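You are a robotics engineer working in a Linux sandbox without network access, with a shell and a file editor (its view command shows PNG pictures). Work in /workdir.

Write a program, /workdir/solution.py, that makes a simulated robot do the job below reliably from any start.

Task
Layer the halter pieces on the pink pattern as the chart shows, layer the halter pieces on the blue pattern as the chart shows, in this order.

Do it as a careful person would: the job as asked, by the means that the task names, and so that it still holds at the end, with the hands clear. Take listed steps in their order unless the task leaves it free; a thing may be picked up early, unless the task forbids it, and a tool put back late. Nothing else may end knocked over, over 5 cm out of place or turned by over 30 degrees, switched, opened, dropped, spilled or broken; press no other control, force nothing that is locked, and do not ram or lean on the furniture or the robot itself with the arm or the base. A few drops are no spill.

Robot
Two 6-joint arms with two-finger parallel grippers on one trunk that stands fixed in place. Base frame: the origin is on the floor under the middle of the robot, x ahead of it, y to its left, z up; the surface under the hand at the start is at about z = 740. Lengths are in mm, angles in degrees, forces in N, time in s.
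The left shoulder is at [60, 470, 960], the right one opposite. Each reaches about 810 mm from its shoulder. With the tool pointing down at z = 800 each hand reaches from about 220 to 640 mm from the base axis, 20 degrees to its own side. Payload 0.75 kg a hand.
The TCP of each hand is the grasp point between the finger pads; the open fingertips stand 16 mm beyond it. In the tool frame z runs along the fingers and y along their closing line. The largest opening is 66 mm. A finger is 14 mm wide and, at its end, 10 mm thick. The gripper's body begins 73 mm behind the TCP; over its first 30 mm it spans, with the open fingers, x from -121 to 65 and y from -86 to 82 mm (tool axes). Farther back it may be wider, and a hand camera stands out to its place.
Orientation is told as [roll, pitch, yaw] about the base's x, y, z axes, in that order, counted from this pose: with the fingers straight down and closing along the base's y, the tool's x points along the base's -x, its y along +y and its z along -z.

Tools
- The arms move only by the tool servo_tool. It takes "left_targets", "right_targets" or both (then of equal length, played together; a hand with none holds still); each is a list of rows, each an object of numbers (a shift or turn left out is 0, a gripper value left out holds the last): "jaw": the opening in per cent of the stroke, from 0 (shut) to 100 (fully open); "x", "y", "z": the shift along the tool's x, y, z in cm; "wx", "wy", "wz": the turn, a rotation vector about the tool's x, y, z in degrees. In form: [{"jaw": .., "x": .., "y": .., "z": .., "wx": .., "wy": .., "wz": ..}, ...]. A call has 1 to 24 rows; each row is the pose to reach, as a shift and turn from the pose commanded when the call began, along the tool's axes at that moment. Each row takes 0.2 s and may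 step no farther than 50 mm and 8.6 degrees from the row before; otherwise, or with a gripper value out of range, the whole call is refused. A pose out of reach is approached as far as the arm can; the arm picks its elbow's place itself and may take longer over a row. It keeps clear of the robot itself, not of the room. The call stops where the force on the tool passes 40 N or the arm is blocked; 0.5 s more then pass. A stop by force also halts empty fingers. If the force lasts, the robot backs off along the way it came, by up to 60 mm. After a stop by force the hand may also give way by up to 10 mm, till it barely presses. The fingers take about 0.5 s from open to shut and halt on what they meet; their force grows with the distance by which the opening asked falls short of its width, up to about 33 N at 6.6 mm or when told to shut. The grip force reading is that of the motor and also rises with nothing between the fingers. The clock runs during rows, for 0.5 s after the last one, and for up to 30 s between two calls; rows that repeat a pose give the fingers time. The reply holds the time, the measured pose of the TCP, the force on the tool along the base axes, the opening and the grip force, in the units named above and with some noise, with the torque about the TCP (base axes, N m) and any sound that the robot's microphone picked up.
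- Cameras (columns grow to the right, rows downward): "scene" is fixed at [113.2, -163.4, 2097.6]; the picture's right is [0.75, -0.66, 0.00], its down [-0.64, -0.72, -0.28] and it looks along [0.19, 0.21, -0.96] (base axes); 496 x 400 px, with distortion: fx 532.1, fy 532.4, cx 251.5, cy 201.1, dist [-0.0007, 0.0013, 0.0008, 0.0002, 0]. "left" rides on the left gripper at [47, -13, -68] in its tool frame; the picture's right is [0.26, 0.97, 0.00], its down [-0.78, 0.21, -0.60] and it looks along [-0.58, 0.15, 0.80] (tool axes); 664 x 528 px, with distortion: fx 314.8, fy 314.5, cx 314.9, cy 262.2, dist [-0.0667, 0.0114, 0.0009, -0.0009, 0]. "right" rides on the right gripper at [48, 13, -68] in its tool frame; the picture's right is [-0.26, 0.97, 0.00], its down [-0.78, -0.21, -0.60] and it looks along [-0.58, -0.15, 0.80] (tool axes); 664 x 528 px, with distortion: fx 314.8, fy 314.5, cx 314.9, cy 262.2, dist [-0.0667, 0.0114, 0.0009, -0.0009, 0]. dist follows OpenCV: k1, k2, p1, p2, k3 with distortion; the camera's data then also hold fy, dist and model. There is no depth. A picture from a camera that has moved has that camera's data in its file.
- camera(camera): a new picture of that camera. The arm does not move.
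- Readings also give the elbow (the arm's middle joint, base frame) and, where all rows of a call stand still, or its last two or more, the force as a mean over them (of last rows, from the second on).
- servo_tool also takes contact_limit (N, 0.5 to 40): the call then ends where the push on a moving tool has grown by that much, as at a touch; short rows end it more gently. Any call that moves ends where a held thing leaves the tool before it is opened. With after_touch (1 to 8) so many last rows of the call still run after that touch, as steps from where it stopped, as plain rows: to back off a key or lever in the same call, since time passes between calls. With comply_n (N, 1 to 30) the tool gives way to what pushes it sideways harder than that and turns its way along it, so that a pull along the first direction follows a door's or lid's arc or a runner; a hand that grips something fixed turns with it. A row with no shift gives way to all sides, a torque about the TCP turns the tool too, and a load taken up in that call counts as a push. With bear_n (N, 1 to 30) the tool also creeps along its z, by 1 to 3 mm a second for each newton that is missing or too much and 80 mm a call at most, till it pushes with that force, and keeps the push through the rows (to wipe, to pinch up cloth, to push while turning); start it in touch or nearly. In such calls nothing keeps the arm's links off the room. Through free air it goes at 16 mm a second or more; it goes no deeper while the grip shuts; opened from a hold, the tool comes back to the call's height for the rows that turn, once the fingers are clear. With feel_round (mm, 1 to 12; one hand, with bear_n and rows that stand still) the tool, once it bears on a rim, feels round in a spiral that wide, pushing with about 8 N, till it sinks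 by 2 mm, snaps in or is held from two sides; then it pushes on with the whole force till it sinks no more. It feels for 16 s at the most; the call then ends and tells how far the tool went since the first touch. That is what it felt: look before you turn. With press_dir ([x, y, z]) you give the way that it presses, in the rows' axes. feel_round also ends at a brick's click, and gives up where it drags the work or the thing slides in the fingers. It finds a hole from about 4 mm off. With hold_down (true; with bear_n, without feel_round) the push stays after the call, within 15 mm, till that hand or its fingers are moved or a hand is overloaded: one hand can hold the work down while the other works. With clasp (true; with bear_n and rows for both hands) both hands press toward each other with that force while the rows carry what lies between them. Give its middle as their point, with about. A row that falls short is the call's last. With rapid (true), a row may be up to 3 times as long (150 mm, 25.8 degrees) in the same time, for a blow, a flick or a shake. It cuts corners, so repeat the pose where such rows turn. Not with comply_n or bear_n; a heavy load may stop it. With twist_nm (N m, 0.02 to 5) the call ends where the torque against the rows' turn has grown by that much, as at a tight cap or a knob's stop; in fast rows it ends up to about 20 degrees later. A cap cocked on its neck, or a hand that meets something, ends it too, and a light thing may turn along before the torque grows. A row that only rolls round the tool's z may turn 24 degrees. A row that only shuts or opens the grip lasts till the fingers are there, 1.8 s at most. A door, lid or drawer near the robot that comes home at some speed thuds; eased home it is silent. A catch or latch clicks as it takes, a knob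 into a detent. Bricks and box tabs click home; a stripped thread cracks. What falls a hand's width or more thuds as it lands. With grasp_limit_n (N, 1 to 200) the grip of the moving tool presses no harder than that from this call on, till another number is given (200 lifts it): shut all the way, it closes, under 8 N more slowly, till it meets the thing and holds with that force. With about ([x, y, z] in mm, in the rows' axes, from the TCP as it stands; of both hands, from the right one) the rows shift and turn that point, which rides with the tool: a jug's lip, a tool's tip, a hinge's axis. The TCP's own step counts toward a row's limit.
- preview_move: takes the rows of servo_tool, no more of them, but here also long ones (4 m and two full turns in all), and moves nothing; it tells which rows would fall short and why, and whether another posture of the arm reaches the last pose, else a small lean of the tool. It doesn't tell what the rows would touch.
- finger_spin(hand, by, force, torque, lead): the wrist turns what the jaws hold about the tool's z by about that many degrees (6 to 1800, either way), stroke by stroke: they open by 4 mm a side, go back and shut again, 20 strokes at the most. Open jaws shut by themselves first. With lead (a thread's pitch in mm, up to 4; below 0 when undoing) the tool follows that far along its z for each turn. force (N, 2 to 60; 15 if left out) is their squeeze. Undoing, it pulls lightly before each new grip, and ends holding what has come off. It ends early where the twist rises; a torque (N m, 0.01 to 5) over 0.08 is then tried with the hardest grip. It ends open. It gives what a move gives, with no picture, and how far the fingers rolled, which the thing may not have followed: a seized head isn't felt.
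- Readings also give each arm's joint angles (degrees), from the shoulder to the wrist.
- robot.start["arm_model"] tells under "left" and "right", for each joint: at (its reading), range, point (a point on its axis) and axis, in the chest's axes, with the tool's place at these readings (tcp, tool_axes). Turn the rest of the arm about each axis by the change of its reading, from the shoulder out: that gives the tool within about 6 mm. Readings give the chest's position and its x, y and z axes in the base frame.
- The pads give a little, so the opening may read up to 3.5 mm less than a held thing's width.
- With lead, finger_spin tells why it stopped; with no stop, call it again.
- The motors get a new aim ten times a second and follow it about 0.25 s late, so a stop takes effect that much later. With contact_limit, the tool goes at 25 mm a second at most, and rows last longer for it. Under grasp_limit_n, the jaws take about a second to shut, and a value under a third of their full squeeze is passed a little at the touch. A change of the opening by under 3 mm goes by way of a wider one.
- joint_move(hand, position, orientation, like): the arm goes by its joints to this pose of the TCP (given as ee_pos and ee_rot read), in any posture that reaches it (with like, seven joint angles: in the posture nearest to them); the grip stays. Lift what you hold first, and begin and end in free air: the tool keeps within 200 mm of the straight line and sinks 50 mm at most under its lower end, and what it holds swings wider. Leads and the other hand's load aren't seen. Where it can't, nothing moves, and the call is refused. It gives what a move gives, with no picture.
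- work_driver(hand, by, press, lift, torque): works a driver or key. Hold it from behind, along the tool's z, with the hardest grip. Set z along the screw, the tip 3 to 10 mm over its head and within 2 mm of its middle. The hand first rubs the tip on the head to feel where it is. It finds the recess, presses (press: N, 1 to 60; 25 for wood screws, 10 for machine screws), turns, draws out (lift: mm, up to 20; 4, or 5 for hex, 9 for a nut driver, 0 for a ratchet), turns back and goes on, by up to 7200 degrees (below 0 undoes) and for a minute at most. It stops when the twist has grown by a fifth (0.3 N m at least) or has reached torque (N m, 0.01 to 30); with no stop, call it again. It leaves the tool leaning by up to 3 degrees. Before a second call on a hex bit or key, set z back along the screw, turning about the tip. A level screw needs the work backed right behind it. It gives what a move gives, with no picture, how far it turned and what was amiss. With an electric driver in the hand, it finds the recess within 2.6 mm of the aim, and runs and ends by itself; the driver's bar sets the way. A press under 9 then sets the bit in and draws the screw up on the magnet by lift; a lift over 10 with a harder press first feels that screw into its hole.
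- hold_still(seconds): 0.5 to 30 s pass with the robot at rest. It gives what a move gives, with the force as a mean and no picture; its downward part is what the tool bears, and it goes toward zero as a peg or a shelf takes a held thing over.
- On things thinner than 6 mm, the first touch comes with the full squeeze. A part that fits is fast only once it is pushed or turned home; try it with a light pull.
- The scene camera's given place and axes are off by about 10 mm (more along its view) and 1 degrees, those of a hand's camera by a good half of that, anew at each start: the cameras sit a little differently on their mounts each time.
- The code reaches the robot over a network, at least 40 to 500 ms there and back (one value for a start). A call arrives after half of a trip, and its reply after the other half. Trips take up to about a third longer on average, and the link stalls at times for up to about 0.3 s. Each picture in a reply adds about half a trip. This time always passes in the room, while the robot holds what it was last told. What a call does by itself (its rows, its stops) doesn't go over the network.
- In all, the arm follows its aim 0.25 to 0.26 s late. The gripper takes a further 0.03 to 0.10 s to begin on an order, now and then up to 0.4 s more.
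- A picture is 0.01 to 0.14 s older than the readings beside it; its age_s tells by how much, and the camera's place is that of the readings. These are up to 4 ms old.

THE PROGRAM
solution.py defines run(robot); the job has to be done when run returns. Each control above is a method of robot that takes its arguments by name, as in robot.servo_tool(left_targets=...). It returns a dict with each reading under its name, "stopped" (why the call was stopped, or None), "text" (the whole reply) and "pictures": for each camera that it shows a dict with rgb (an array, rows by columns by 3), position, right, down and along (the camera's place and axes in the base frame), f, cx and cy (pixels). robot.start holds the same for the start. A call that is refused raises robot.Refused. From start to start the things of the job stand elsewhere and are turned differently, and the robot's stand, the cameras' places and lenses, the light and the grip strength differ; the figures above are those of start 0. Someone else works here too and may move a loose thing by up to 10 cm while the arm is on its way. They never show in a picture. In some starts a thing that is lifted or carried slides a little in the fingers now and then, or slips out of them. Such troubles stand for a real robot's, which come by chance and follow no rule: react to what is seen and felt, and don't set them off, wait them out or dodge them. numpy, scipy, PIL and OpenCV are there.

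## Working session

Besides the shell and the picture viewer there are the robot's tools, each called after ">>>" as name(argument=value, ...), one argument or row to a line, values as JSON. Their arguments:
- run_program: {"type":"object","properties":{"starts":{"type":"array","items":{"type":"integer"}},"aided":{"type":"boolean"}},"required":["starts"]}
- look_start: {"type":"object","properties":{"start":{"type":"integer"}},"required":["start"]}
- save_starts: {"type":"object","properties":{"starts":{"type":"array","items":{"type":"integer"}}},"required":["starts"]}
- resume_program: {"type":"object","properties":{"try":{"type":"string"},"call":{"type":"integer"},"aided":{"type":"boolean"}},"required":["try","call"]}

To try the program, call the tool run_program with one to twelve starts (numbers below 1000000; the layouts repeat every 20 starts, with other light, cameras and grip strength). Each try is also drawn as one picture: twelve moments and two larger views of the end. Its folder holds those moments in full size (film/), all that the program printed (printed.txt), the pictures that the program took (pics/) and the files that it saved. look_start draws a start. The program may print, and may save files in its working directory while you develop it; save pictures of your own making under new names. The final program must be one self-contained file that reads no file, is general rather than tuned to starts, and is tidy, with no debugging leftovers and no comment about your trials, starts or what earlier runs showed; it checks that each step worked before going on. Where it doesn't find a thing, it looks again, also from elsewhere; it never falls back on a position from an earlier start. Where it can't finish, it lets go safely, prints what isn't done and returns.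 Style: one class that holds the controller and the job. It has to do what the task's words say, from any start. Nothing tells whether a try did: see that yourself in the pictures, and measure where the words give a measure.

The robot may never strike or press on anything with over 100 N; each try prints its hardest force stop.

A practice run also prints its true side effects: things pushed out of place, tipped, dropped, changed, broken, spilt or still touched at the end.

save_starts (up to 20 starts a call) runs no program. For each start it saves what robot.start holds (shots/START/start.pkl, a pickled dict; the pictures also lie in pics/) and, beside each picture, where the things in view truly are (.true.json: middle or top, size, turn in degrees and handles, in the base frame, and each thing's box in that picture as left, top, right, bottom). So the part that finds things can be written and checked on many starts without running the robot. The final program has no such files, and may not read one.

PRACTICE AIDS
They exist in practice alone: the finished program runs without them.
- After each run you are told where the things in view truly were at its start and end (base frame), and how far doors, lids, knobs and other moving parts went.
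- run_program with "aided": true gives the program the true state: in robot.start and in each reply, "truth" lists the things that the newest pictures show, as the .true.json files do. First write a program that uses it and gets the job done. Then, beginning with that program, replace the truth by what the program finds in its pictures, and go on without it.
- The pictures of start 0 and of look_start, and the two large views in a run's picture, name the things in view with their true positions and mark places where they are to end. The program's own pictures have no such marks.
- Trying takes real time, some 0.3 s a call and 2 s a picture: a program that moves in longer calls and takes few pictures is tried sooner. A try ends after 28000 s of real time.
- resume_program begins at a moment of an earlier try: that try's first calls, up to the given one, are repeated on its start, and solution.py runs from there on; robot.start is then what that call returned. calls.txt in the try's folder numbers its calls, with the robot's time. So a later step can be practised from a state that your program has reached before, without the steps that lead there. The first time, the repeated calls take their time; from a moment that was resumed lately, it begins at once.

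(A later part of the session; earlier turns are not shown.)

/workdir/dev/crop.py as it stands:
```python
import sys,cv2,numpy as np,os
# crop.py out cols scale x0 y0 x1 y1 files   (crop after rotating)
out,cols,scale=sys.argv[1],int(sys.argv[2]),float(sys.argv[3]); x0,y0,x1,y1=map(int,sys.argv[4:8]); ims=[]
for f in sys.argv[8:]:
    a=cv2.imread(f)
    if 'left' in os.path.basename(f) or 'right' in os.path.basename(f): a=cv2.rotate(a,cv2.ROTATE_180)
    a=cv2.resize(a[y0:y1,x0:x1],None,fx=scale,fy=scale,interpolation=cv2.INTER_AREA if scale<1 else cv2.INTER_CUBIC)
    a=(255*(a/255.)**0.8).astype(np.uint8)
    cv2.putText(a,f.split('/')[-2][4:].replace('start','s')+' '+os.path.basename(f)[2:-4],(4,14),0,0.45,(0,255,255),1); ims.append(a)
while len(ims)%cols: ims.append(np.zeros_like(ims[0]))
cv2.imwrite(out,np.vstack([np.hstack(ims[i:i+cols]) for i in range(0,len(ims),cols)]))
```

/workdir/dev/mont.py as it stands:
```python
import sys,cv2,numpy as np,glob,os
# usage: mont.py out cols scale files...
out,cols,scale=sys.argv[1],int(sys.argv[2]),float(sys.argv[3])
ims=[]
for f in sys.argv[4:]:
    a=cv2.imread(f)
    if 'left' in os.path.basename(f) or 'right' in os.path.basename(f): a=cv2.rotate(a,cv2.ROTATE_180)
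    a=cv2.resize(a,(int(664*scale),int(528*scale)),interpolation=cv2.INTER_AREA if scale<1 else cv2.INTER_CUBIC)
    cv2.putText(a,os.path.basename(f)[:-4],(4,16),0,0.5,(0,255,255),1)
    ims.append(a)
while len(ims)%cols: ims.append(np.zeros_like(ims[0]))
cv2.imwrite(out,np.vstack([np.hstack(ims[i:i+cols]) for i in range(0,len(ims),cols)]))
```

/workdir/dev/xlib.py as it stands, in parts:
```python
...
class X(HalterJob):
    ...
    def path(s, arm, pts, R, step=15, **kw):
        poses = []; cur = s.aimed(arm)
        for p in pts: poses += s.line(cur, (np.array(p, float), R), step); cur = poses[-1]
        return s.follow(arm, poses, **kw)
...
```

```bash
cd /workdir && for n in 2 15 16 12; do echo "=== $n"; cut -c1-210 runs/022_start$n/log.txt; done
```

```text
=== 2
survey 61 [8, 7] [array([0., 0.]), array([0., 0.])] gold2 mesh3 lini2 cup2 pink1 blue1
 see pink l [311.9 289.9] 0.0 fit 0.82 1.00 t61
 see blue r [312.  -56.2] -0.0 fit 0.96 1.00 t67
 see glitter l [312.4 463. ] 179.9 fit 0.92 1.00 t74
  pinch l [-5.7 -1.1] h -0.0 pitch 0.0 skew -0.0 o 1.6 lands 1 stops 0
  lane bend 90.0 to [286.9 267.8] over [287.1 432.8]
 see plain l [295.8 428.9] 93.2 fit 0.97 1.00 t112
  pinch l [-8.3  0.4] h 0.3 pitch 0.0 skew 0.0 o 1.0 lands 1 stops 1
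  stack moved [-0.1 -0.3] -0.0
  steer -52/-11.5/+9 f39,42 | -33/-8.3/+26 f32,35 | -19/-4.8/+22 f33,34 | -8/-3.7/+25 f32,33 | -5/+4.8/-8 f26,29 | -2/+2.6/-6 f27,32 | -1/+2.3/-4 f29,31
  held [-1.5 -0. ] -2.9 worst 6.1
  stack moved [-0.  -0.1] -0.0
  steer -47/+20.7/+11 f31,39 | -31/+16.7/-24 f34,38 | -22/+13.2/-23 f34,39 | -11/+10.8/-23 f36,40 | -4/+8.5/+0 f42,40 | -0/+9.0/+1 f39,40
  held [-0.4  5.8] -4.0 worst 11.7
  stack moved [-0. -0.] 0.0
  steer -46/+15.1/+16 f23,25 | -30/+9.4/-33 f22,25 | -22/+6.7/-20 f25,31 | -11/+5.1/-23 f27,37 | -9/-0.9/-1 f41,44 | -0/-0.1/+1 f42,44
  held [-0.5  0.2] 0.3 worst 0.8
  stack moved [0.  0.1] -0.0
  steer -49/+9.8/+10 f40,42 | -31/+5.7/-25 f40,43 | -22/+2.7/-23 f40,44 | -11/+1.4/-16 f42,44 | -4/+0.8/-0 f42,44 | -1/+0.7/-1 f42,44
  held [-1.3  0.1] -0.8 worst 2.5
RESULT pink gold False [1.  0.7] -1.8 f 0.43 0.43 true [ -2. -15.] top 765.0 t275
 see glitter l [309.7 283.5] 1.1 fit 0.22 0.14 t275
  pinch l [-6.5  0.6] h 1.6 pitch 0.0 skew 0.0 o 1.9 lands 0 stops 0
  lane bend 105.0 to [307.3 453.9] over [353.1 295.4]
 see glitter l [362.3 296.5] -72.4 fit 0.21 0.31 t321
  pinch l [-6.2  3. ] h 0.7 pitch 0.0 skew 0.0 o 2.1 lands 1 stops 1
  lane bend -15.0 to [355.7 236.5] over [348.3 401.3]
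 see glitter l [346.1 419.6] 83.3 fit 0.20 0.13 t360
  pinch l [-6.8 -0.2] h 0.2 pitch 0.0 skew 0.0 o 2.0 lands 1 stops 1
  lane bend 15.0 to [331.2 457.5] over [355.  294.3]
 see glitter l [345.2 295.3] -73.1 fit 0.24 0.31 t402
  pinch l [-4.8  0.5] h 0.2 pitch 0.0 skew 0.0 o 1.5 lands 1 stops 0
  lane bend 0.0 to [351.  276.1] over [303.1 434. ]
=== 15
survey 63 [8, 8] [array([0., 0.]), array([0., 0.])] gold2 mesh3 lini2 cup2 pink1 blue1
 see pink l [359.3 241.2] -0.0 fit 0.88 1.00 t63
 see blue r [ 359.3 -104.8] -0.1 fit 0.94 1.00 t69
 see glitter l [359.7 414.4] -179.9 fit 0.95 1.00 t76
  pinch l [-7.3 -1.7] h -0.2 pitch 0.0 skew 0.0 o 1.8 lands 1 stops 1
  lane bend 90.0 to [334.8 219.2] over [334.5 384.2]
 see plain l [336.8 401.6] 100.3 fit 0.45 0.66 t118
  pinch l [-7.2 -0.2] h -0.3 pitch 0.0 skew 0.0 o 1.4 lands 1 stops 0
  stack moved [-0.2 -0.2] 0.0
  steer -52/-10.3/+12 f47,65 | -32/-10.6/+10 f55,74 | -21/-10.2/+22 f60,87 | -8/-8.4/+24 f58,84 | 0/-5.5/+7 f73,100 | 2/-5.3/-1 f67,100
  held [ 2.3 -3.6] 2.1 worst 7.7
  stack moved [-0.  0.] -0.0
  steer -45/-0.3/+20 f57,84 | -30/-1.5/-5 f64,98 | -22/-4.5/+1 f76,100 | -13/-2.7/+25 f80,99 | 2/-0.6/+0 f81,100 | 2/-0.5/+0 f79,100
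  held [ 2.2 -0.3] 0.3 worst 2.7
RESULT pink gold True [-1.2 -3.9] 0.3 f 0.75 0.95 true [-2. -5.] top 760.0 t231
 see mesh l [535.7 241.3] 0.0 fit 0.96 1.00 t231
  pinch l [-7.9  1.7] h 0.8 pitch -6.0 skew 0.0 o 1.7 lands 1 stops 0
  steer -46/-7.4/-4 f36,94 | -31/-6.8/+18 f69,95 | -20/-4.7/+22 f74,97 | -9/-2.3/+22 f83,98 | -3/-1.7/-4 f91,96 | -1/-1.8/-1 f87,98
  held [-1.  -1.4] 0.6 worst 2.7
RESULT pink mesh True [-0.5  3.4] 0.5 f 0.95 1.00 true [-1.  3.] top 761.0 t296
 see lining l [359.5  68.2] -0.0 fit 0.97 1.00 t296
  pinch l [-8.2  2. ] h -0.0 pitch 0.0 skew 0.0 o 1.5 lands 1 stops 0
  steer -41/-6.9/-1 f57,90 | -34/-4.9/+16 f66,100 | -20/-1.9/+20 f69,85 | -8/+0.4/+9 f77,98 | -3/-1.1/-3 f82,94 | -1/-1.0/-1 f84,94
  held [-1.3 -0.9] 0.0 worst 1.6
RESULT pink lining True [-0.7  3.5] 0.7 f 0.88 0.94 true [-2.  3.] top 771.0 t361
 see cup l [536.4 414.5] 0.0 fit 0.93 1.00 t361
  pinch l [-8.4  3.7] h 0.6 pitch 0.0 skew 0.0 o 4.0 lands 1 stops 0
  cupheld [4.  3.2] 0.3 f 0.63 0.86
RESULT pink cup True [-3.5  3.9] -0.0 f 0.95 1.00 true [1. 3.] top 786.0 t412
 see glitter l [536.2  68.1] 180.0 fit 0.94 1.00 t412
  pinch l [-7.6 -1.5] h 0.1 pitch 0.0 skew 0.0 o 1.6 lands 1 stops 1
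  lane bend 30.0 to [322.9 -34.5] over [465.8  48. ]
 see plain l [472.8  38.4] 34.1 fit 0.97 1.00 t450
  pinch l [-5.   2.2] h 2.4 pitch -30.0 skew -8.0 o 1.4 lands 1 stops 0
  stack moved [-0.2  0.6] -0.0
  steer -45/-3.6/+7 f33,49 | -30/-3.5/+11 f63,87 | -19/-1.8/+16 f70,97 | -8/-1.2/+11 f68,91 | -4/-2.6/-11 f46,65 | 2/-1.3/+6 f54,77 | 2/-1.0/+1 f47,69
  held [ 1.9 -0.3] 0.8 worst 3.2
  stack moved [ 0.  -0.1] -0.1
  steer -40/-7.2/-2 f47,50 | -34/-6.5/+19 f43,62 | -21/-0.6/+31 f52,73 | -13/-1.4/+5 f30,41 | -1/-2.5/+4 f28,40 | 1/-3.6/-2 f24,38 | 1/-5.4/-5 f23,35
  held [ 0.7 -5.2] 0.2 worst 5.5
  stack moved [ 0.4 -0.6] -0.1
  steer -46/-5.3/+4 f39,40 | -36/-7.3/+10 f60,81 | -20/-1.2/+27 f63,82 | -8/-1.8/+6 f54,60 | -2/-2.4/-3 f53,60 | -1/-2.6/-1 f53,60
  held [-1.2 -1.9] 0.8 worst 3.6
  stack moved [0. 0.] -0.0
  steer -42/-6.0/+2 f41,44 | -37/-6.2/+18 f50,62 | -21/-3.1/+18 f56,75 | -11/-2.2/+24 f49,73 | 0/-1.6/-2 f54,67 | 0/-1.6/-2 f53,66 | 1/-2.0/-3 f51,58
  held [ 0.6 -2.2] -0.3 worst 2.6
RESULT blue gold True [-1.3 -1. ] -0.6 f 0.58 0.71 true [1. 0.] top 762.0 t621
 see mesh r [ 359.4 -278. ] -0.0 fit 0.94 1.00 t621
  pinch r [-6.6 -2.8] h -0.1 pitch 0.0 skew 0.0 o 1.2 lands 1 stops 0
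  steer -50/+3.6/-5 f64,91 | -34/+3.0/-7 f66,93 | -19/+2.5/-5 f75,97 | -12/+0.0/-20 f72,96 | 2/+0.5/+1 f68,99 | 2/+0.8/+2 f81,98 | 3/+0.9/+0 f82,98
  held [2.7 0.7] -0.3 worst 3.2
  steer -47/-3.8/-11 f64,100 | -30/-0.6/+16 f57,98 | -21/-1.3/+2 f58,99 | -8/+0.1/+10 f58,100 | -4/-0.8/-1 f59,100 | -2/-2.0/+0 f62,100 | -1/-2.4/-0 f65,100
  held [-0.7 -1.6] 1.0 worst 3.3
RESULT blue mesh True [-2.3  4.6] 0.3 f 0.91 1.00 true [-3.  5.] top 763.0 t728
 see lining r [ 535.7 -104.9] -0.0 fit 0.90 1.00 t728
  pinch r [-2.5 -3.9] h 2.5 pitch -30.0 skew 0.0 o 1.4 lands 1 stops 0
  steer -50/+2.8/-8 f54,100 | -29/+2.4/-5 f48,93 | -21/+2.4/-9 f52,86 | -10/+0.8/-14 f62,98 | -4/+2.0/+4 f72,99 | -0/+2.2/+2 f72,99 | -0/+2.3/+2 f76,100
  held [-0.   2.1] -0.2 worst 2.4
RESULT blue lining True [ 1.3 -1. ] 0.7 f 0.75 0.92 true [0. 0.] top 774.0 t796
 see cup r [ 536.3 -278.1] 0.1 fit 0.92 1.00 t796
  pinch r [-8.9 -3.7] h 0.5 pitch 0.0 skew 0.0 o 4.1 lands 1 stops 0
  cupheld [ 2.1 -5. ] -1.3 f 0.63 0.89
RESULT blue cup True [-1.5 -3. ] -0.3 f 0.95 1.00 true [ 2. -2.] top 786.0 t847
=== 16
survey 72 [8, 8] [array([0., 0.]), array([0., 0.])] gold2 mesh2 lini2 cup2 pink1 blue1
 see pink l [258.6 190.5] -0.0 fit 0.91 1.00 t72
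 see blue r [ 258.6 -155.5] -0.1 fit 0.87 1.00 t80
 see glitter l [259.  363.7] -180.0 fit 0.95 1.00 t87
TROUBLE <run_path>.GiveUp: the left hand cannot reach [170. 401. 686.]
survey 172 [15, 14] [array([0., 0.]), array([0., 0.])] gold2 mesh2 lini2 cup2 pink1 blue1
 see glitter l [259.  363.7] 180.0 fit 0.95 1.00 t172
  STOP left 193 stopped in row 1 (left hand): the force on the tool passed its limit at 43 N (the readings are from after the stop); the commanded [187.8 364.4 752.7]
  pinch l [-4.  -1.1] h 3.8 pitch 12.0 skew 0.0 o 1.7 lands 1 stops 0
  lane bend 90.0 to [233.8 168.6] over [233.8 333.6]
 see plain l [242.4 330.1] 88.8 fit 0.95 1.00 t217
TROUBLE <run_path>.GiveUp: the gold piece lies too near the robot
survey 297 [22, 19] [array([0., 0.]), array([0., 0.])] gold2 mesh2 lini2 cup2 pink1 blue1
 see plain l [242.4 330.1] 88.8 fit 0.96 1.00 t297
TROUBLE <run_path>.GiveUp: the gold piece lies too near the robot
survey 378 [28, 24] [array([0., 0.]), array([0., 0.])] gold2 mesh2 lini2 cup2 pink1 blue1
 see plain l [242.4 330.1] 88.8 fit 0.96 1.00 t378
TROUBLE <run_path>.GiveUp: the gold piece lies too near the robot
survey 459 [34, 29] [array([0., 0.]), array([0., 0.])] gold2 mesh2 lini2 cup2 pink1 blue1
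 see plain l [242.4 330.1] 88.8 fit 0.96 1.00 t459
TROUBLE <run_path>.GiveUp: the gold piece lies too near the robot
survey 542 [40, 34] [array([0., 0.]), array([0., 0.])] gold2 mesh2 lini2 cup2 pink1 blue1
=== 12
survey 70 [8, 8] [array([0., 0.]), array([0., 0.])] gold2 mesh2 lini2 cup2 pink1 blue1
 see pink l [305.8 237.8] -0.0 fit 0.82 1.00 t70
 see blue r [ 306.  -108.2] -0.0 fit 0.90 1.00 t77
 see glitter l [306.3 410.8] 179.9 fit 0.91 1.00 t84
  pinch l [-5.5 -1.5] h 0.1 pitch 0.0 skew 0.0 o 1.6 lands 1 stops 1
  lane bend 90.0 to [280.7 215.7] over [281.  380.7]
 see plain l [285.7 380.8] 87.6 fit 0.97 1.00 t127
  pinch l [-7.7  0.4] h 0.5 pitch 0.0 skew 0.0 o 1.3 lands 1 stops 1
  stack moved [-0.2 -0.3] 0.0
  steer -46/+0.9/-5 f30,23 | -32/-0.3/-4 f35,40 | -21/-0.1/+7 f32,45 | -10/-1.3/+0 f33,44 | -2/-2.4/-2 f32,45 | -1/-2.5/-1 f32,44
  held [-1.5 -1.9] 0.8 worst 3.7
  stack moved [ 0. -0.] 0.0
  steer -43/+11.6/-7 f36,33 | -37/+7.5/-26 f44,30 | -21/+5.6/-21 f40,56 | -11/+3.0/-24 f37,60 | 1/+3.3/+4 f33,60 | 1/+3.0/+3 f37,60 | 1/+2.4/+3 f38,59
  held [0.9 2.4] 0.1 worst 2.7
  stack moved [-0.   0.2] -0.1
  steer -41/+1.0/-11 f36,49 | -37/+0.7/+4 f26,44 | -23/-0.2/-2 f30,42 | -8/-1.0/-6 f22,43 | -1/-2.8/-5 f31,54 | 1/-4.4/-4 f32,57 | 1/-6.0/-1 f26,52
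  held [ 1.  -3.9] 2.7 worst 8.2
  stack moved [ 0.  -0.2] 0.1
  steer -44/+8.2/-9 f31,30 | -37/+5.9/-26 f39,40 | -20/+0.4/-12 f33,43 | -11/-1.4/+2 f30,40 | -2/-5.8/-8 f33,44 | -0/-7.1/-3 f33,42 | -1/-7.8/+2 f31,40
  held [-0.8 -4. ] 4.8 worst 11.6
RESULT pink gold False [ 1.7 -1.4] -0.0 f 0.29 0.43 true [ 3. 22.] top 767.0 t313
 see plain l [312.2 269.9] -14.1 fit 0.47 0.64 t313
  pinch l [-7.5  1.3] h 0.9 pitch 0.0 skew 0.0 o 1.6 lands 0 stops 0
  stack moved [ 0.  -0.4] 0.0
  steer -43/-9.4/-13 f33,44 | -34/-7.8/+42 f25,39 | -21/-5.3/+16 f32,42 | -9/-3.5/+27 f29,40 | 2/-0.7/-18 f38,52 | 4/-3.8/-10 f35,49 | 4/-3.7/+11 f29,40
  held [3.8 1.9] 7.1 worst 14.4
  stack moved [-0.   0.1] 0.1
  steer -47/+8.4/-10 f36,29 | -38/+5.8/-22 f37,32 | -21/+2.8/-15 f38,60 | -11/+0.5/-20 f40,60 | 4/+0.3/+7 f31,58 | 4/+2.5/+7 f36,56 | 3/+4.0/-3 f40,60
  held [2.9 1.3] -3.5 worst 9.0
  stack moved [-0.1 -0.2] -0.1
  steer -48/-9.6/+14 f23,33 | -32/-9.8/+20 f28,40 | -20/-9.8/+25 f25,40 | -8/-9.5/+21 f28,40 | -1/-10.7/-9 f31,40 | -3/-11.5/-6 f25,36 | -2/-10.5/+5 f25,35
  held [-2.1 -4.4] 7.7 worst 17.6
  stack moved [0.1 0.1] 0.0
  steer -47/+0.4/-2 f33,31 | -31/-2.3/-4 f36,56 | -22/-0.8/+20 f31,44 | -9/-1.9/+1 f32,43 | -6/-3.8/-3 f32,41 | 2/-6.5/-3 f35,51 | 4/-6.8/-1 f34,48
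  held [ 3.6 -4.5] 2.9 worst 10.6
RESULT pink gold False [2.8 2.2] -6.3 f 0.17 0.25 true [ 1. 10.] top 767.0 t508
 see plain l [309.7 251.8] -9.7 fit 0.25 0.37 t508
  pinch l [-7.5 -0.4] h 1.0 pitch 0.0 skew 0.0 o 1.4 lands 0 stops 0
  stack moved [0.1 0.3] -0.2
  steer -46/-5.4/-12 f21,29 | -30/-10.2/+30 f28,42 | -20/-8.0/+23 f27,42 | -9/-7.0/+23 f27,42 | -4/-8.7/-8 f29,40 | 1/-9.9/-4 f32,43 | 2/-10.5/-2 f33,44
  held [ 2.  -7.2] 4.3 worst 13.9
  stack moved [0.1 0.2] -0.0
  steer -48/+0.1/-10 f50,61 | -33/+4.3/-8 f38,61 | -19/+5.3/-14 f32,60 | -11/+4.5/-24 f32,56 | 1/+8.1/+5 f22,35 | 2/+8.3/+3 f29,46 | 3/+9.0/-1 f28,48
  held [3. 5.] -5.1 worst 14.2
  stack moved [-0. -0.] 0.0
  steer -45/-1.1/+2 f39,52 | -37/-2.5/-5 f38,52 | -18/+0.4/+7 f31,62 | -11/+4.9/+0 f34,64 | -2/+18.3/+5 f49,65 | 0/+21.4/+2 f60,90 | 1/+21.3/-0 f63,90
  held [ 0.3 13. ] -10.7 worst 28.7
  stack moved [-0.2  0.2] 0.0
  steer -49/+6.1/+10 f47,52 | -29/+1.4/-22 f65,73 | -21/+3.3/-6 f60,91 | -8/+0.1/-22 f69,93 | -2/+1.2/-1 f66,90 | -1/+1.5/+2 f68,90 | -1/+1.4/+2 f68,90
  held [-1.1  1.6] 0.2 worst 2.2
RESULT pink gold True [-2.3 -1.2] -0.2 f 0.58 0.87 true [-4. -2.] top 760.0 t697
 see mesh l [482.3 237.9] 0.0 fit 0.91 1.00 t697
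  pinch l [-8.8 -1. ] h 0.9 pitch 0.0 skew 0.0 o 2.0 lands 1 stops 1
  steer -43/+1.9/+10 f64,97 | -30/-0.8/-10 f61,92 | -21/-0.4/+2 f65,94 | -11/+0.1/-1 f63,97 | -3/-0.5/+3 f83,99 | -0/-0.8/-0 f84,98
  held [-0.4 -0.7] 0.2 worst 1.0
RESULT pink mesh True [-1.2  2.2] 0.6 f 0.77 1.00 true [-2.  2.] top 763.0 t767
 see lining l [306.   64.8] -0.0 fit 0.95 1.00 t767
  pinch l [-7.9  1.7] h 0.2 pitch 0.0 skew 0.0 o 1.6 lands 1 stops 1
  steer -46/+0.2/+6 f54,100 | -32/-0.3/-1 f63,94 | -18/-0.6/-3 f64,99 | -10/+0.3/+5 f64,100 | -6/-0.6/-4 f86,100 | -1/-0.5/-2 f70,100 | -1/-0.0/-2 f61,98
  held [-0.8 -0.7] -0.9 worst 2.0
RESULT pink lining True [0. 2.] 1.7 f 0.69 1.00 true [0. 3.] top 763.0 t839
 see cup l [482.9 411. ] 0.0 fit 0.95 1.00 t839
  pinch l [-9.8  0.1] h 0.4 pitch 0.0 skew 0.0 o 3.9 lands 1 stops 0
  cupheld [2.6 5.4] -1.6 f 0.56 0.82
RESULT pink cup True [-8.1  3.5] -1.0 f 0.95 1.00 true [-4.  3.] top 786.0 t899
 see glitter l [482.8  64.5] 179.9 fit 0.91 1.00 t899
  pinch l [-5.9 -3.5] h 0.3 pitch 0.0 skew 0.0 o 1.5 lands 2 stops 1
  lane bend 30.0 to [304.  -17.6] over [447.1  64.5]
 see plain l [445.1  65.9] 27.8 fit 0.98 1.00 t950
  pinch l [-8.3  1.5] h 0.4 pitch -6.0 skew -0.0 o 1.5 lands 1 stops 0
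  stack moved [0.2 0.4] -0.0
  steer -45/-13.8/-16 f39,19 | -31/-15.1/+24 f32,40 | -20/-11.1/+24 f37,45 | -8/-10.3/+22 f31,52 | 1/-7.9/+6 f29,52 | 2/-8.0/+1 f33,56 | 2/-8.4/-1 f33,57
  held [ 2.  -5.7] 3.5 worst 11.5
  stack moved [ 0.2 -0.4] -0.1
  steer -50/+2.1/-1 f38,21 | -35/+2.5/-2 f45,36 | -20/-0.4/-4 f48,39 | -13/+0.2/+3 f49,56 | 1/-0.6/-2 f50,58 | 1/-0.4/-0 f50,58
  held [ 1.4 -0.4] 0.0 worst 1.5
  stack moved [-0.1  0.2] 0.1
  steer -52/-4.9/+14 f48,55 | -27/-4.5/-4 f68,63 | -19/+1.8/+21 f56,75 | -9/-2.3/-15 f45,66 | -3/-3.9/-3 f51,73 | -1/-3.8/-1 f54,64
  held [-0.7 -2.7] 1.4 worst 5.0
  stack moved [ 0.1 -0.1] -0.1
  steer -47/-8.9/-5 f31,32 | -35/-5.4/+25 f38,31 | -20/-3.0/+19 f43,40 | -8/-1.3/+20 f41,44 | 0/-1.4/-5 f42,43 | 0/-1.2/-5 f40,40 | 1/-1.2/-2 f37,40
  held [ 1.3 -1.6] -0.5 worst 2.6
RESULT blue gold False [-0.6 -0.2] 0.3 f 0.42 0.43 true [-2. 14.] top 765.0 t1131
 see glitter r [304.3 -95.9] -4.2 fit 0.23 0.13 t1131
  pinch r [-7.2 -1.3] h 0.1 pitch 0.0 skew 0.0 o 1.6 lands 0 stops 0
  lane bend 105.0 to [321.5  54.4] over [ 352.4 -107.7]
TROUBLE <run_path>.GiveUp: the right hand cannot reach [369.   8. 809.]
survey 1226 [34, 36] [array([0., 0.]), array([0., 0.])] gold1 mesh1 lini1 cup1 pink0 blue1
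 see glitter r [ 534.1 -108.4] 18.0 fit 0.05 0.37 t1226
TROUBLE <run_path>.GiveUp: the fingers got no firm hold of the gold piece
survey 1316 [39, 44] [array([0., 0.]), array([0., 0.])] gold1 mesh1 lini1 cup1 pink0 blue1
 see glitter r [ 533.9 -109.4] 16.1 fit 0.05 0.37 t1316
TROUBLE <run_path>.GiveUp: the fingers got no firm hold of the gold piece
survey 1403 [44, 52] [array([0., 0.]), array([0., 0.])] gold1 mesh1 lini1 cup1 pink0 blue1
Traceback (most recent call last):
  File "solution.py", line 1146, in run
    try: Dbg(Spy(robot)).run()
         ~~~~~~~~~~~~~~~~~~~^^
  File "solution.py", line 1051, in run
    self.add_layer(stack)
    ~~~~~~~~~~~~~~^^^^^^^
  File "solution.py", line 1011, in add_layer
    piece = self.locate(kind, near, heading)
  File "solution.py", line 1111, in locate
    if n0 > LIMIT: raise TimeoutError
                   ^^^^^^^^^^^^^^^^^^
TimeoutError
```

```bash
cd /workdir && ls runs/022_start1 | head -70 | tr '\n' ' '; python dev/mont.py tmp/a.png 4 0.75 $(ls runs/022_start1/x_*png | sed -n '3,18p')
```

```text
calls.txt film film.png log.txt p_001_survey.npy p_001_survey.png p_005_lane.npy p_005_lane.png p_025_survey.npy p_025_survey.png p_027_survey.npy p_027_survey.png p_029_survey.npy p_029_survey.png p_031_survey.npy p_031_survey.png pics printed.txt solution.py x_002_seepink_left.pkl x_002_seepink_left.png x_003_seeblue_right.pkl x_003_seeblue_right.png x_004_seegold_left.pkl x_004_seegold_left.png x_006_seegold_left.pkl x_006_seegold_left.png x_007_back_right.pkl x_007_back_right.png x_008_heldplain_right.pkl x_008_heldplain_right.png x_009_heldplain_right.pkl x_009_heldplain_right.png x_010_heldplain_right.pkl x_010_heldplain_right.png x_011_heldplain_right.pkl x_011_heldplain_right.png x_012_heldplain_right.pkl x_012_heldplain_right.png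 x_013_heldplain_right.pkl x_013_heldplain_right.png x_014_back_right.pkl x_014_back_right.png x_015_heldplain_right.pkl x_015_heldplain_right.png x_016_back_right.pkl x_016_back_right.png x_017_heldplain_right.pkl x_017_heldplain_right.png x_018_heldplain_right.pkl x_018_heldplain_right.png x_019_heldplain_right.pkl x_019_heldplain_right.png x_020_back_right.pkl x_020_back_right.png x_021_heldplain_right.pkl x_021_heldplain_right.png x_022_heldplain_right.pkl x_022_heldplain_right.png x_023_donegold_left.pkl x_023_donegold_left.png x_024_seegold_left.pkl x_024_seegold_left.png x_026_seegold_left.pkl x_026_seegold_left.png x_028_seegold_left.pkl x_028_seegold_left.png x_030_seegold_left.pkl x_030_seegold_left.png 
```

View /workdir/tmp/a.png

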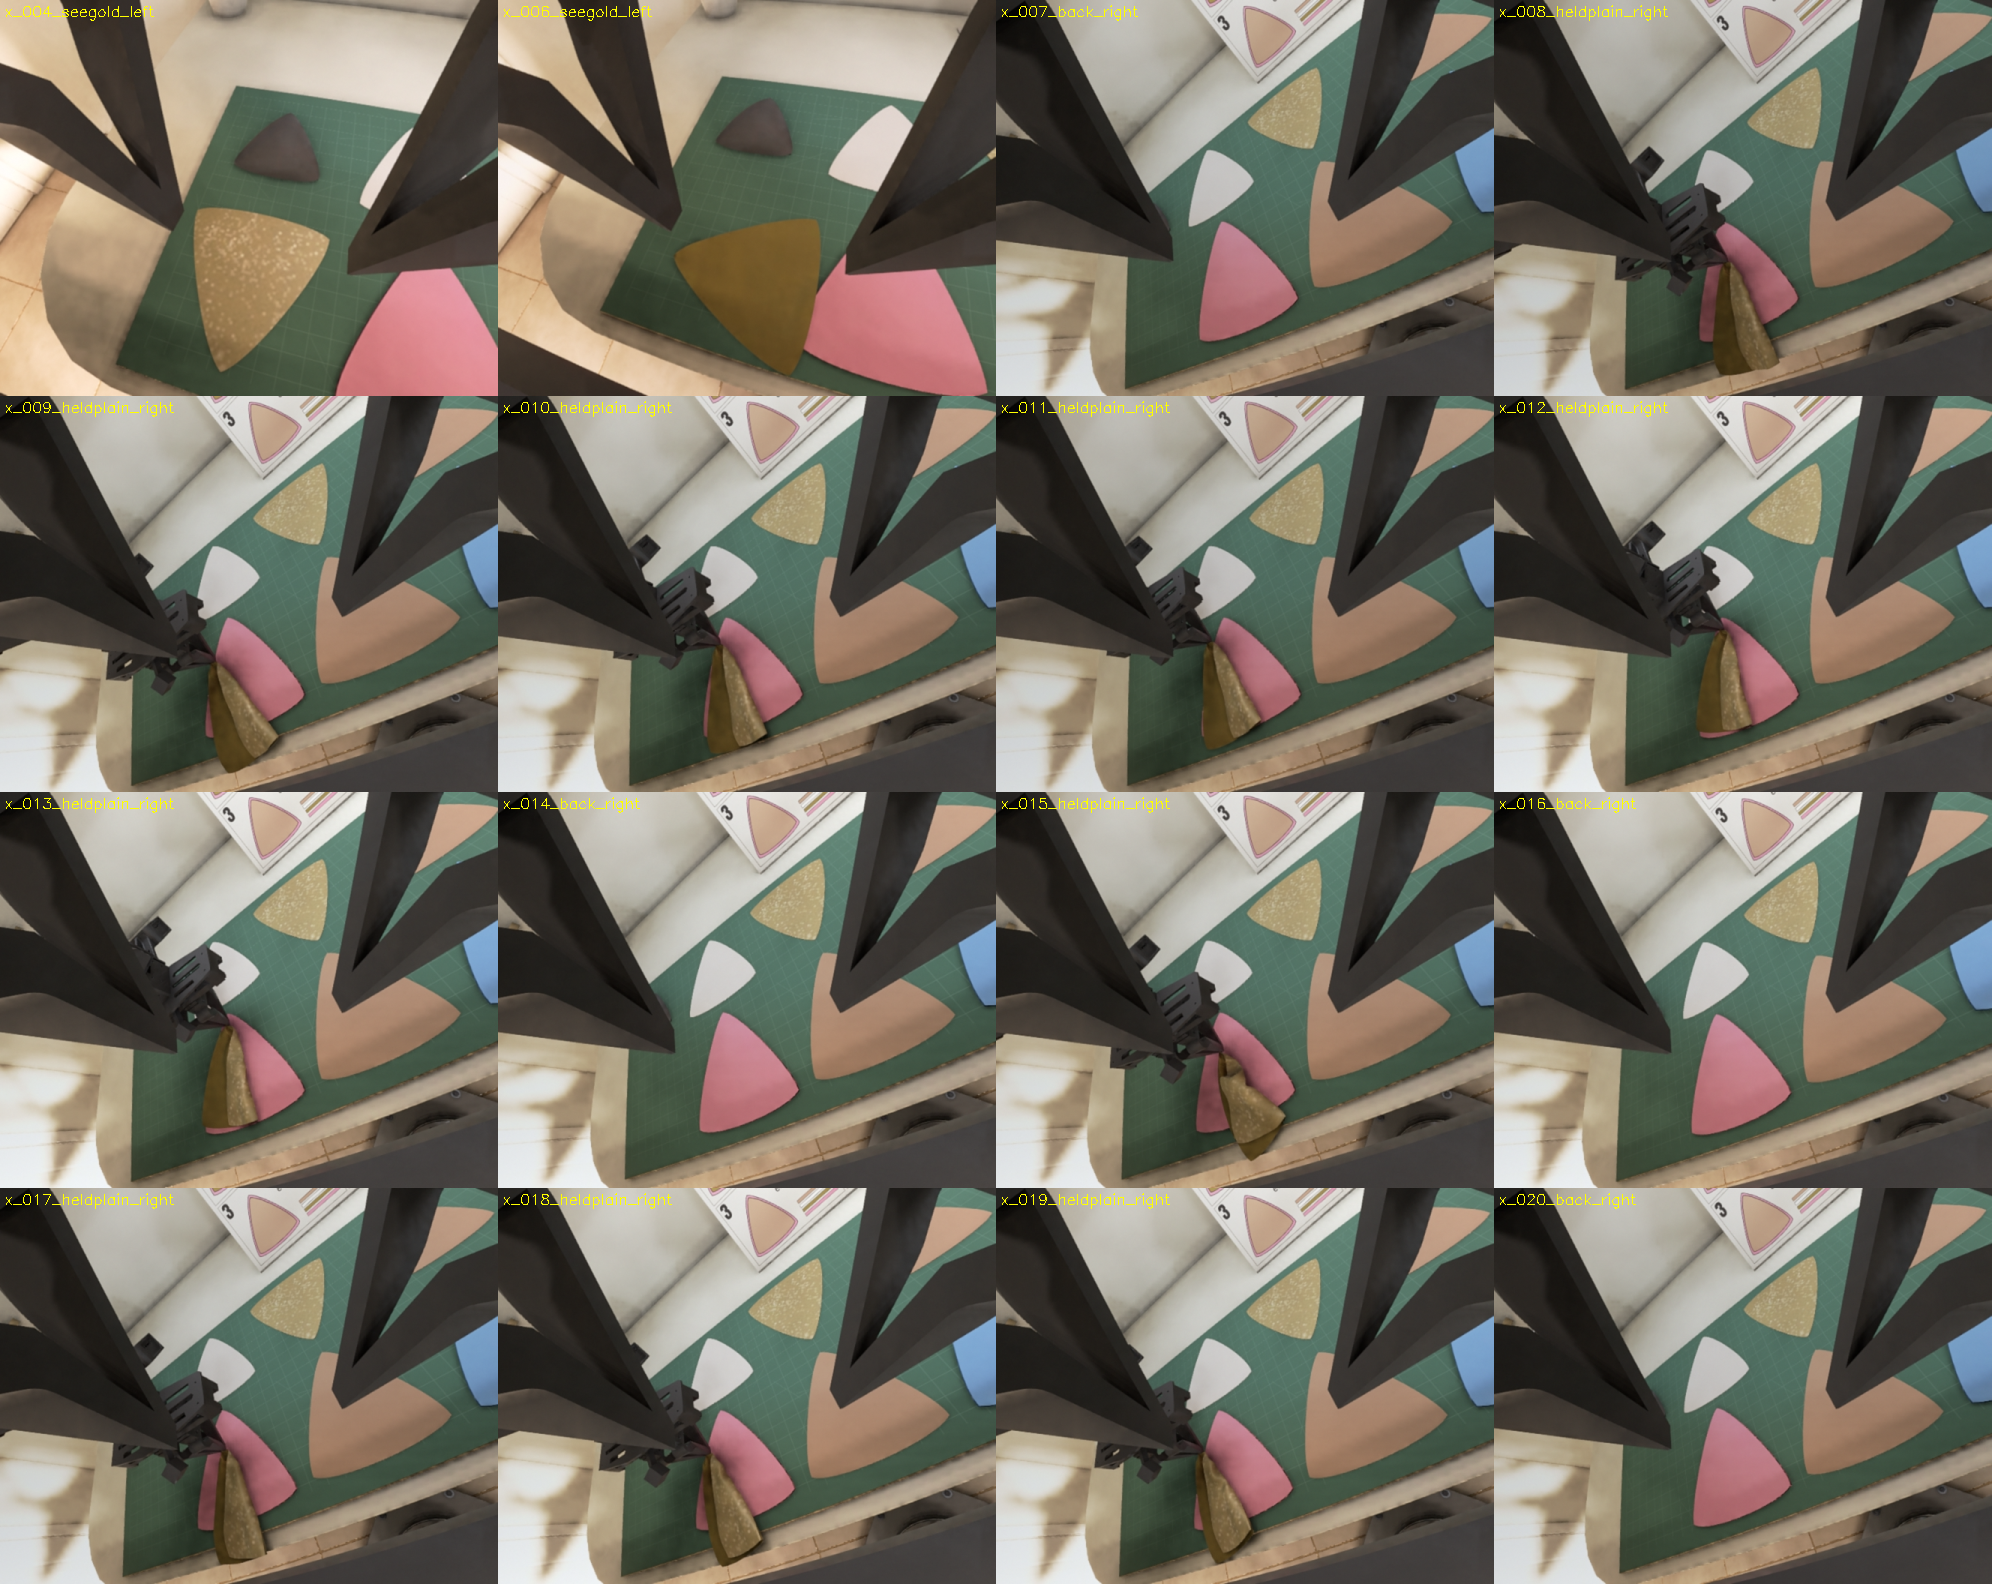

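```bash
cd /workdir && fs=""; for n in 1 3 4 0 2 15 12; do fs="$fs $(ls runs/022_start$n/x_*heldplain*png | head -1)"; done;  fs="$fs $(ls runs/022_start3/x_*heldmesh*png | head -1)"; python dev/crop.py tmp/a.png 4 1.9 180 250 440 528 $fs
```

```text
(no output)
```

View /workdir/tmp/a.png

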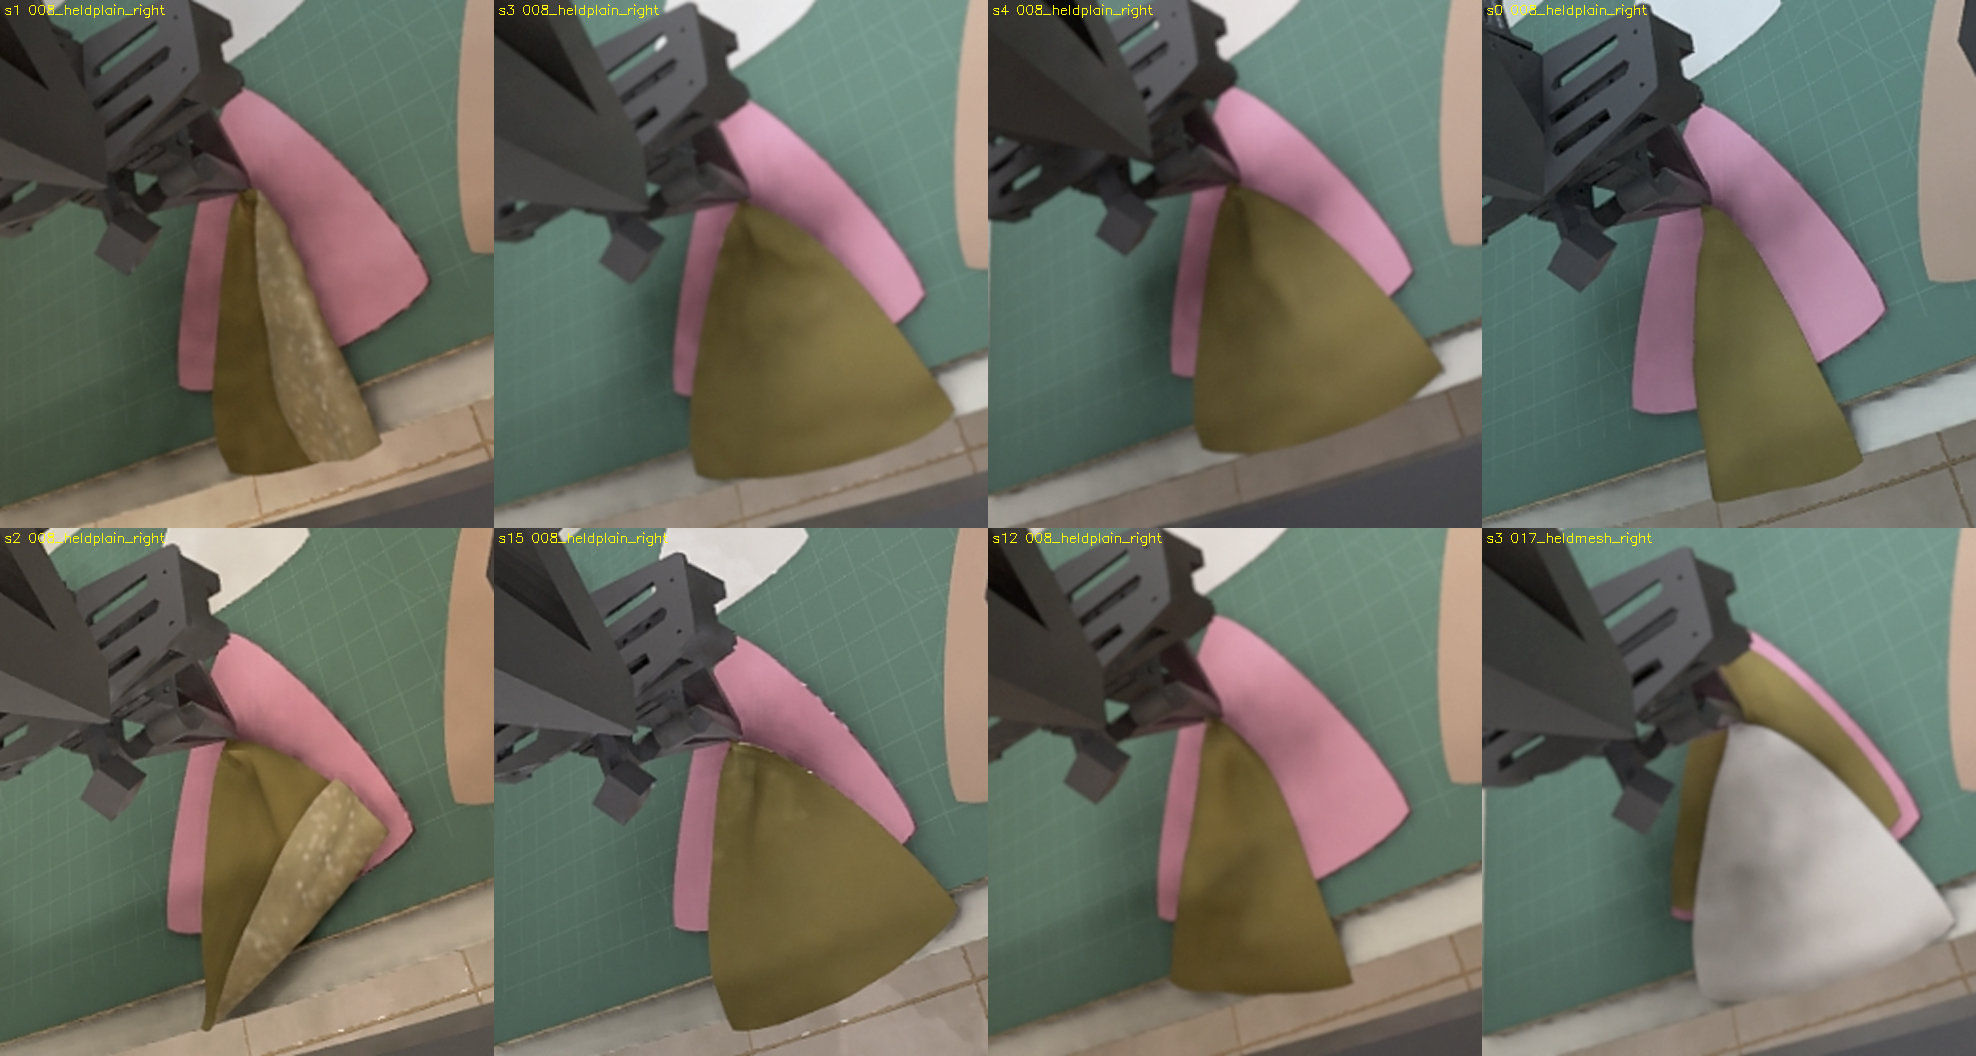

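```bash
cd /workdir && python - <<'EOF'
import glob, os
out=[]
for n in (3,4,15,0,2,12):
    fs=sorted(glob.glob(f'runs/022_start{n}/x_*.png'))
    for a,b in zip(fs,fs[1:]):
        if 'heldplain' in a and 'heldplain' not in b: out.append(a)
import cv2, numpy as np
ims=[]
for f in out:
    a=cv2.rotate(cv2.imread(f),cv2.ROTATE_180); x0=220 if 'right' in f else 200
    a=a[240:510,x0:x0+240].copy(); a=(255*(a/255.)**0.7).astype(np.uint8); cv2.putText(a,f.split('/')[1][9:]+' '+os.path.basename(f)[2:5],(4,14),0,0.5,(0,255,255),1); ims.append(a)
while len(ims)%8: ims.append(0*ims[0])
cv2.imwrite('tmp/a.png',np.vstack([np.hstack(ims[i:i+8]) for i in range(0,len(ims),8)]))
EOF
```

```text
(no output)
```

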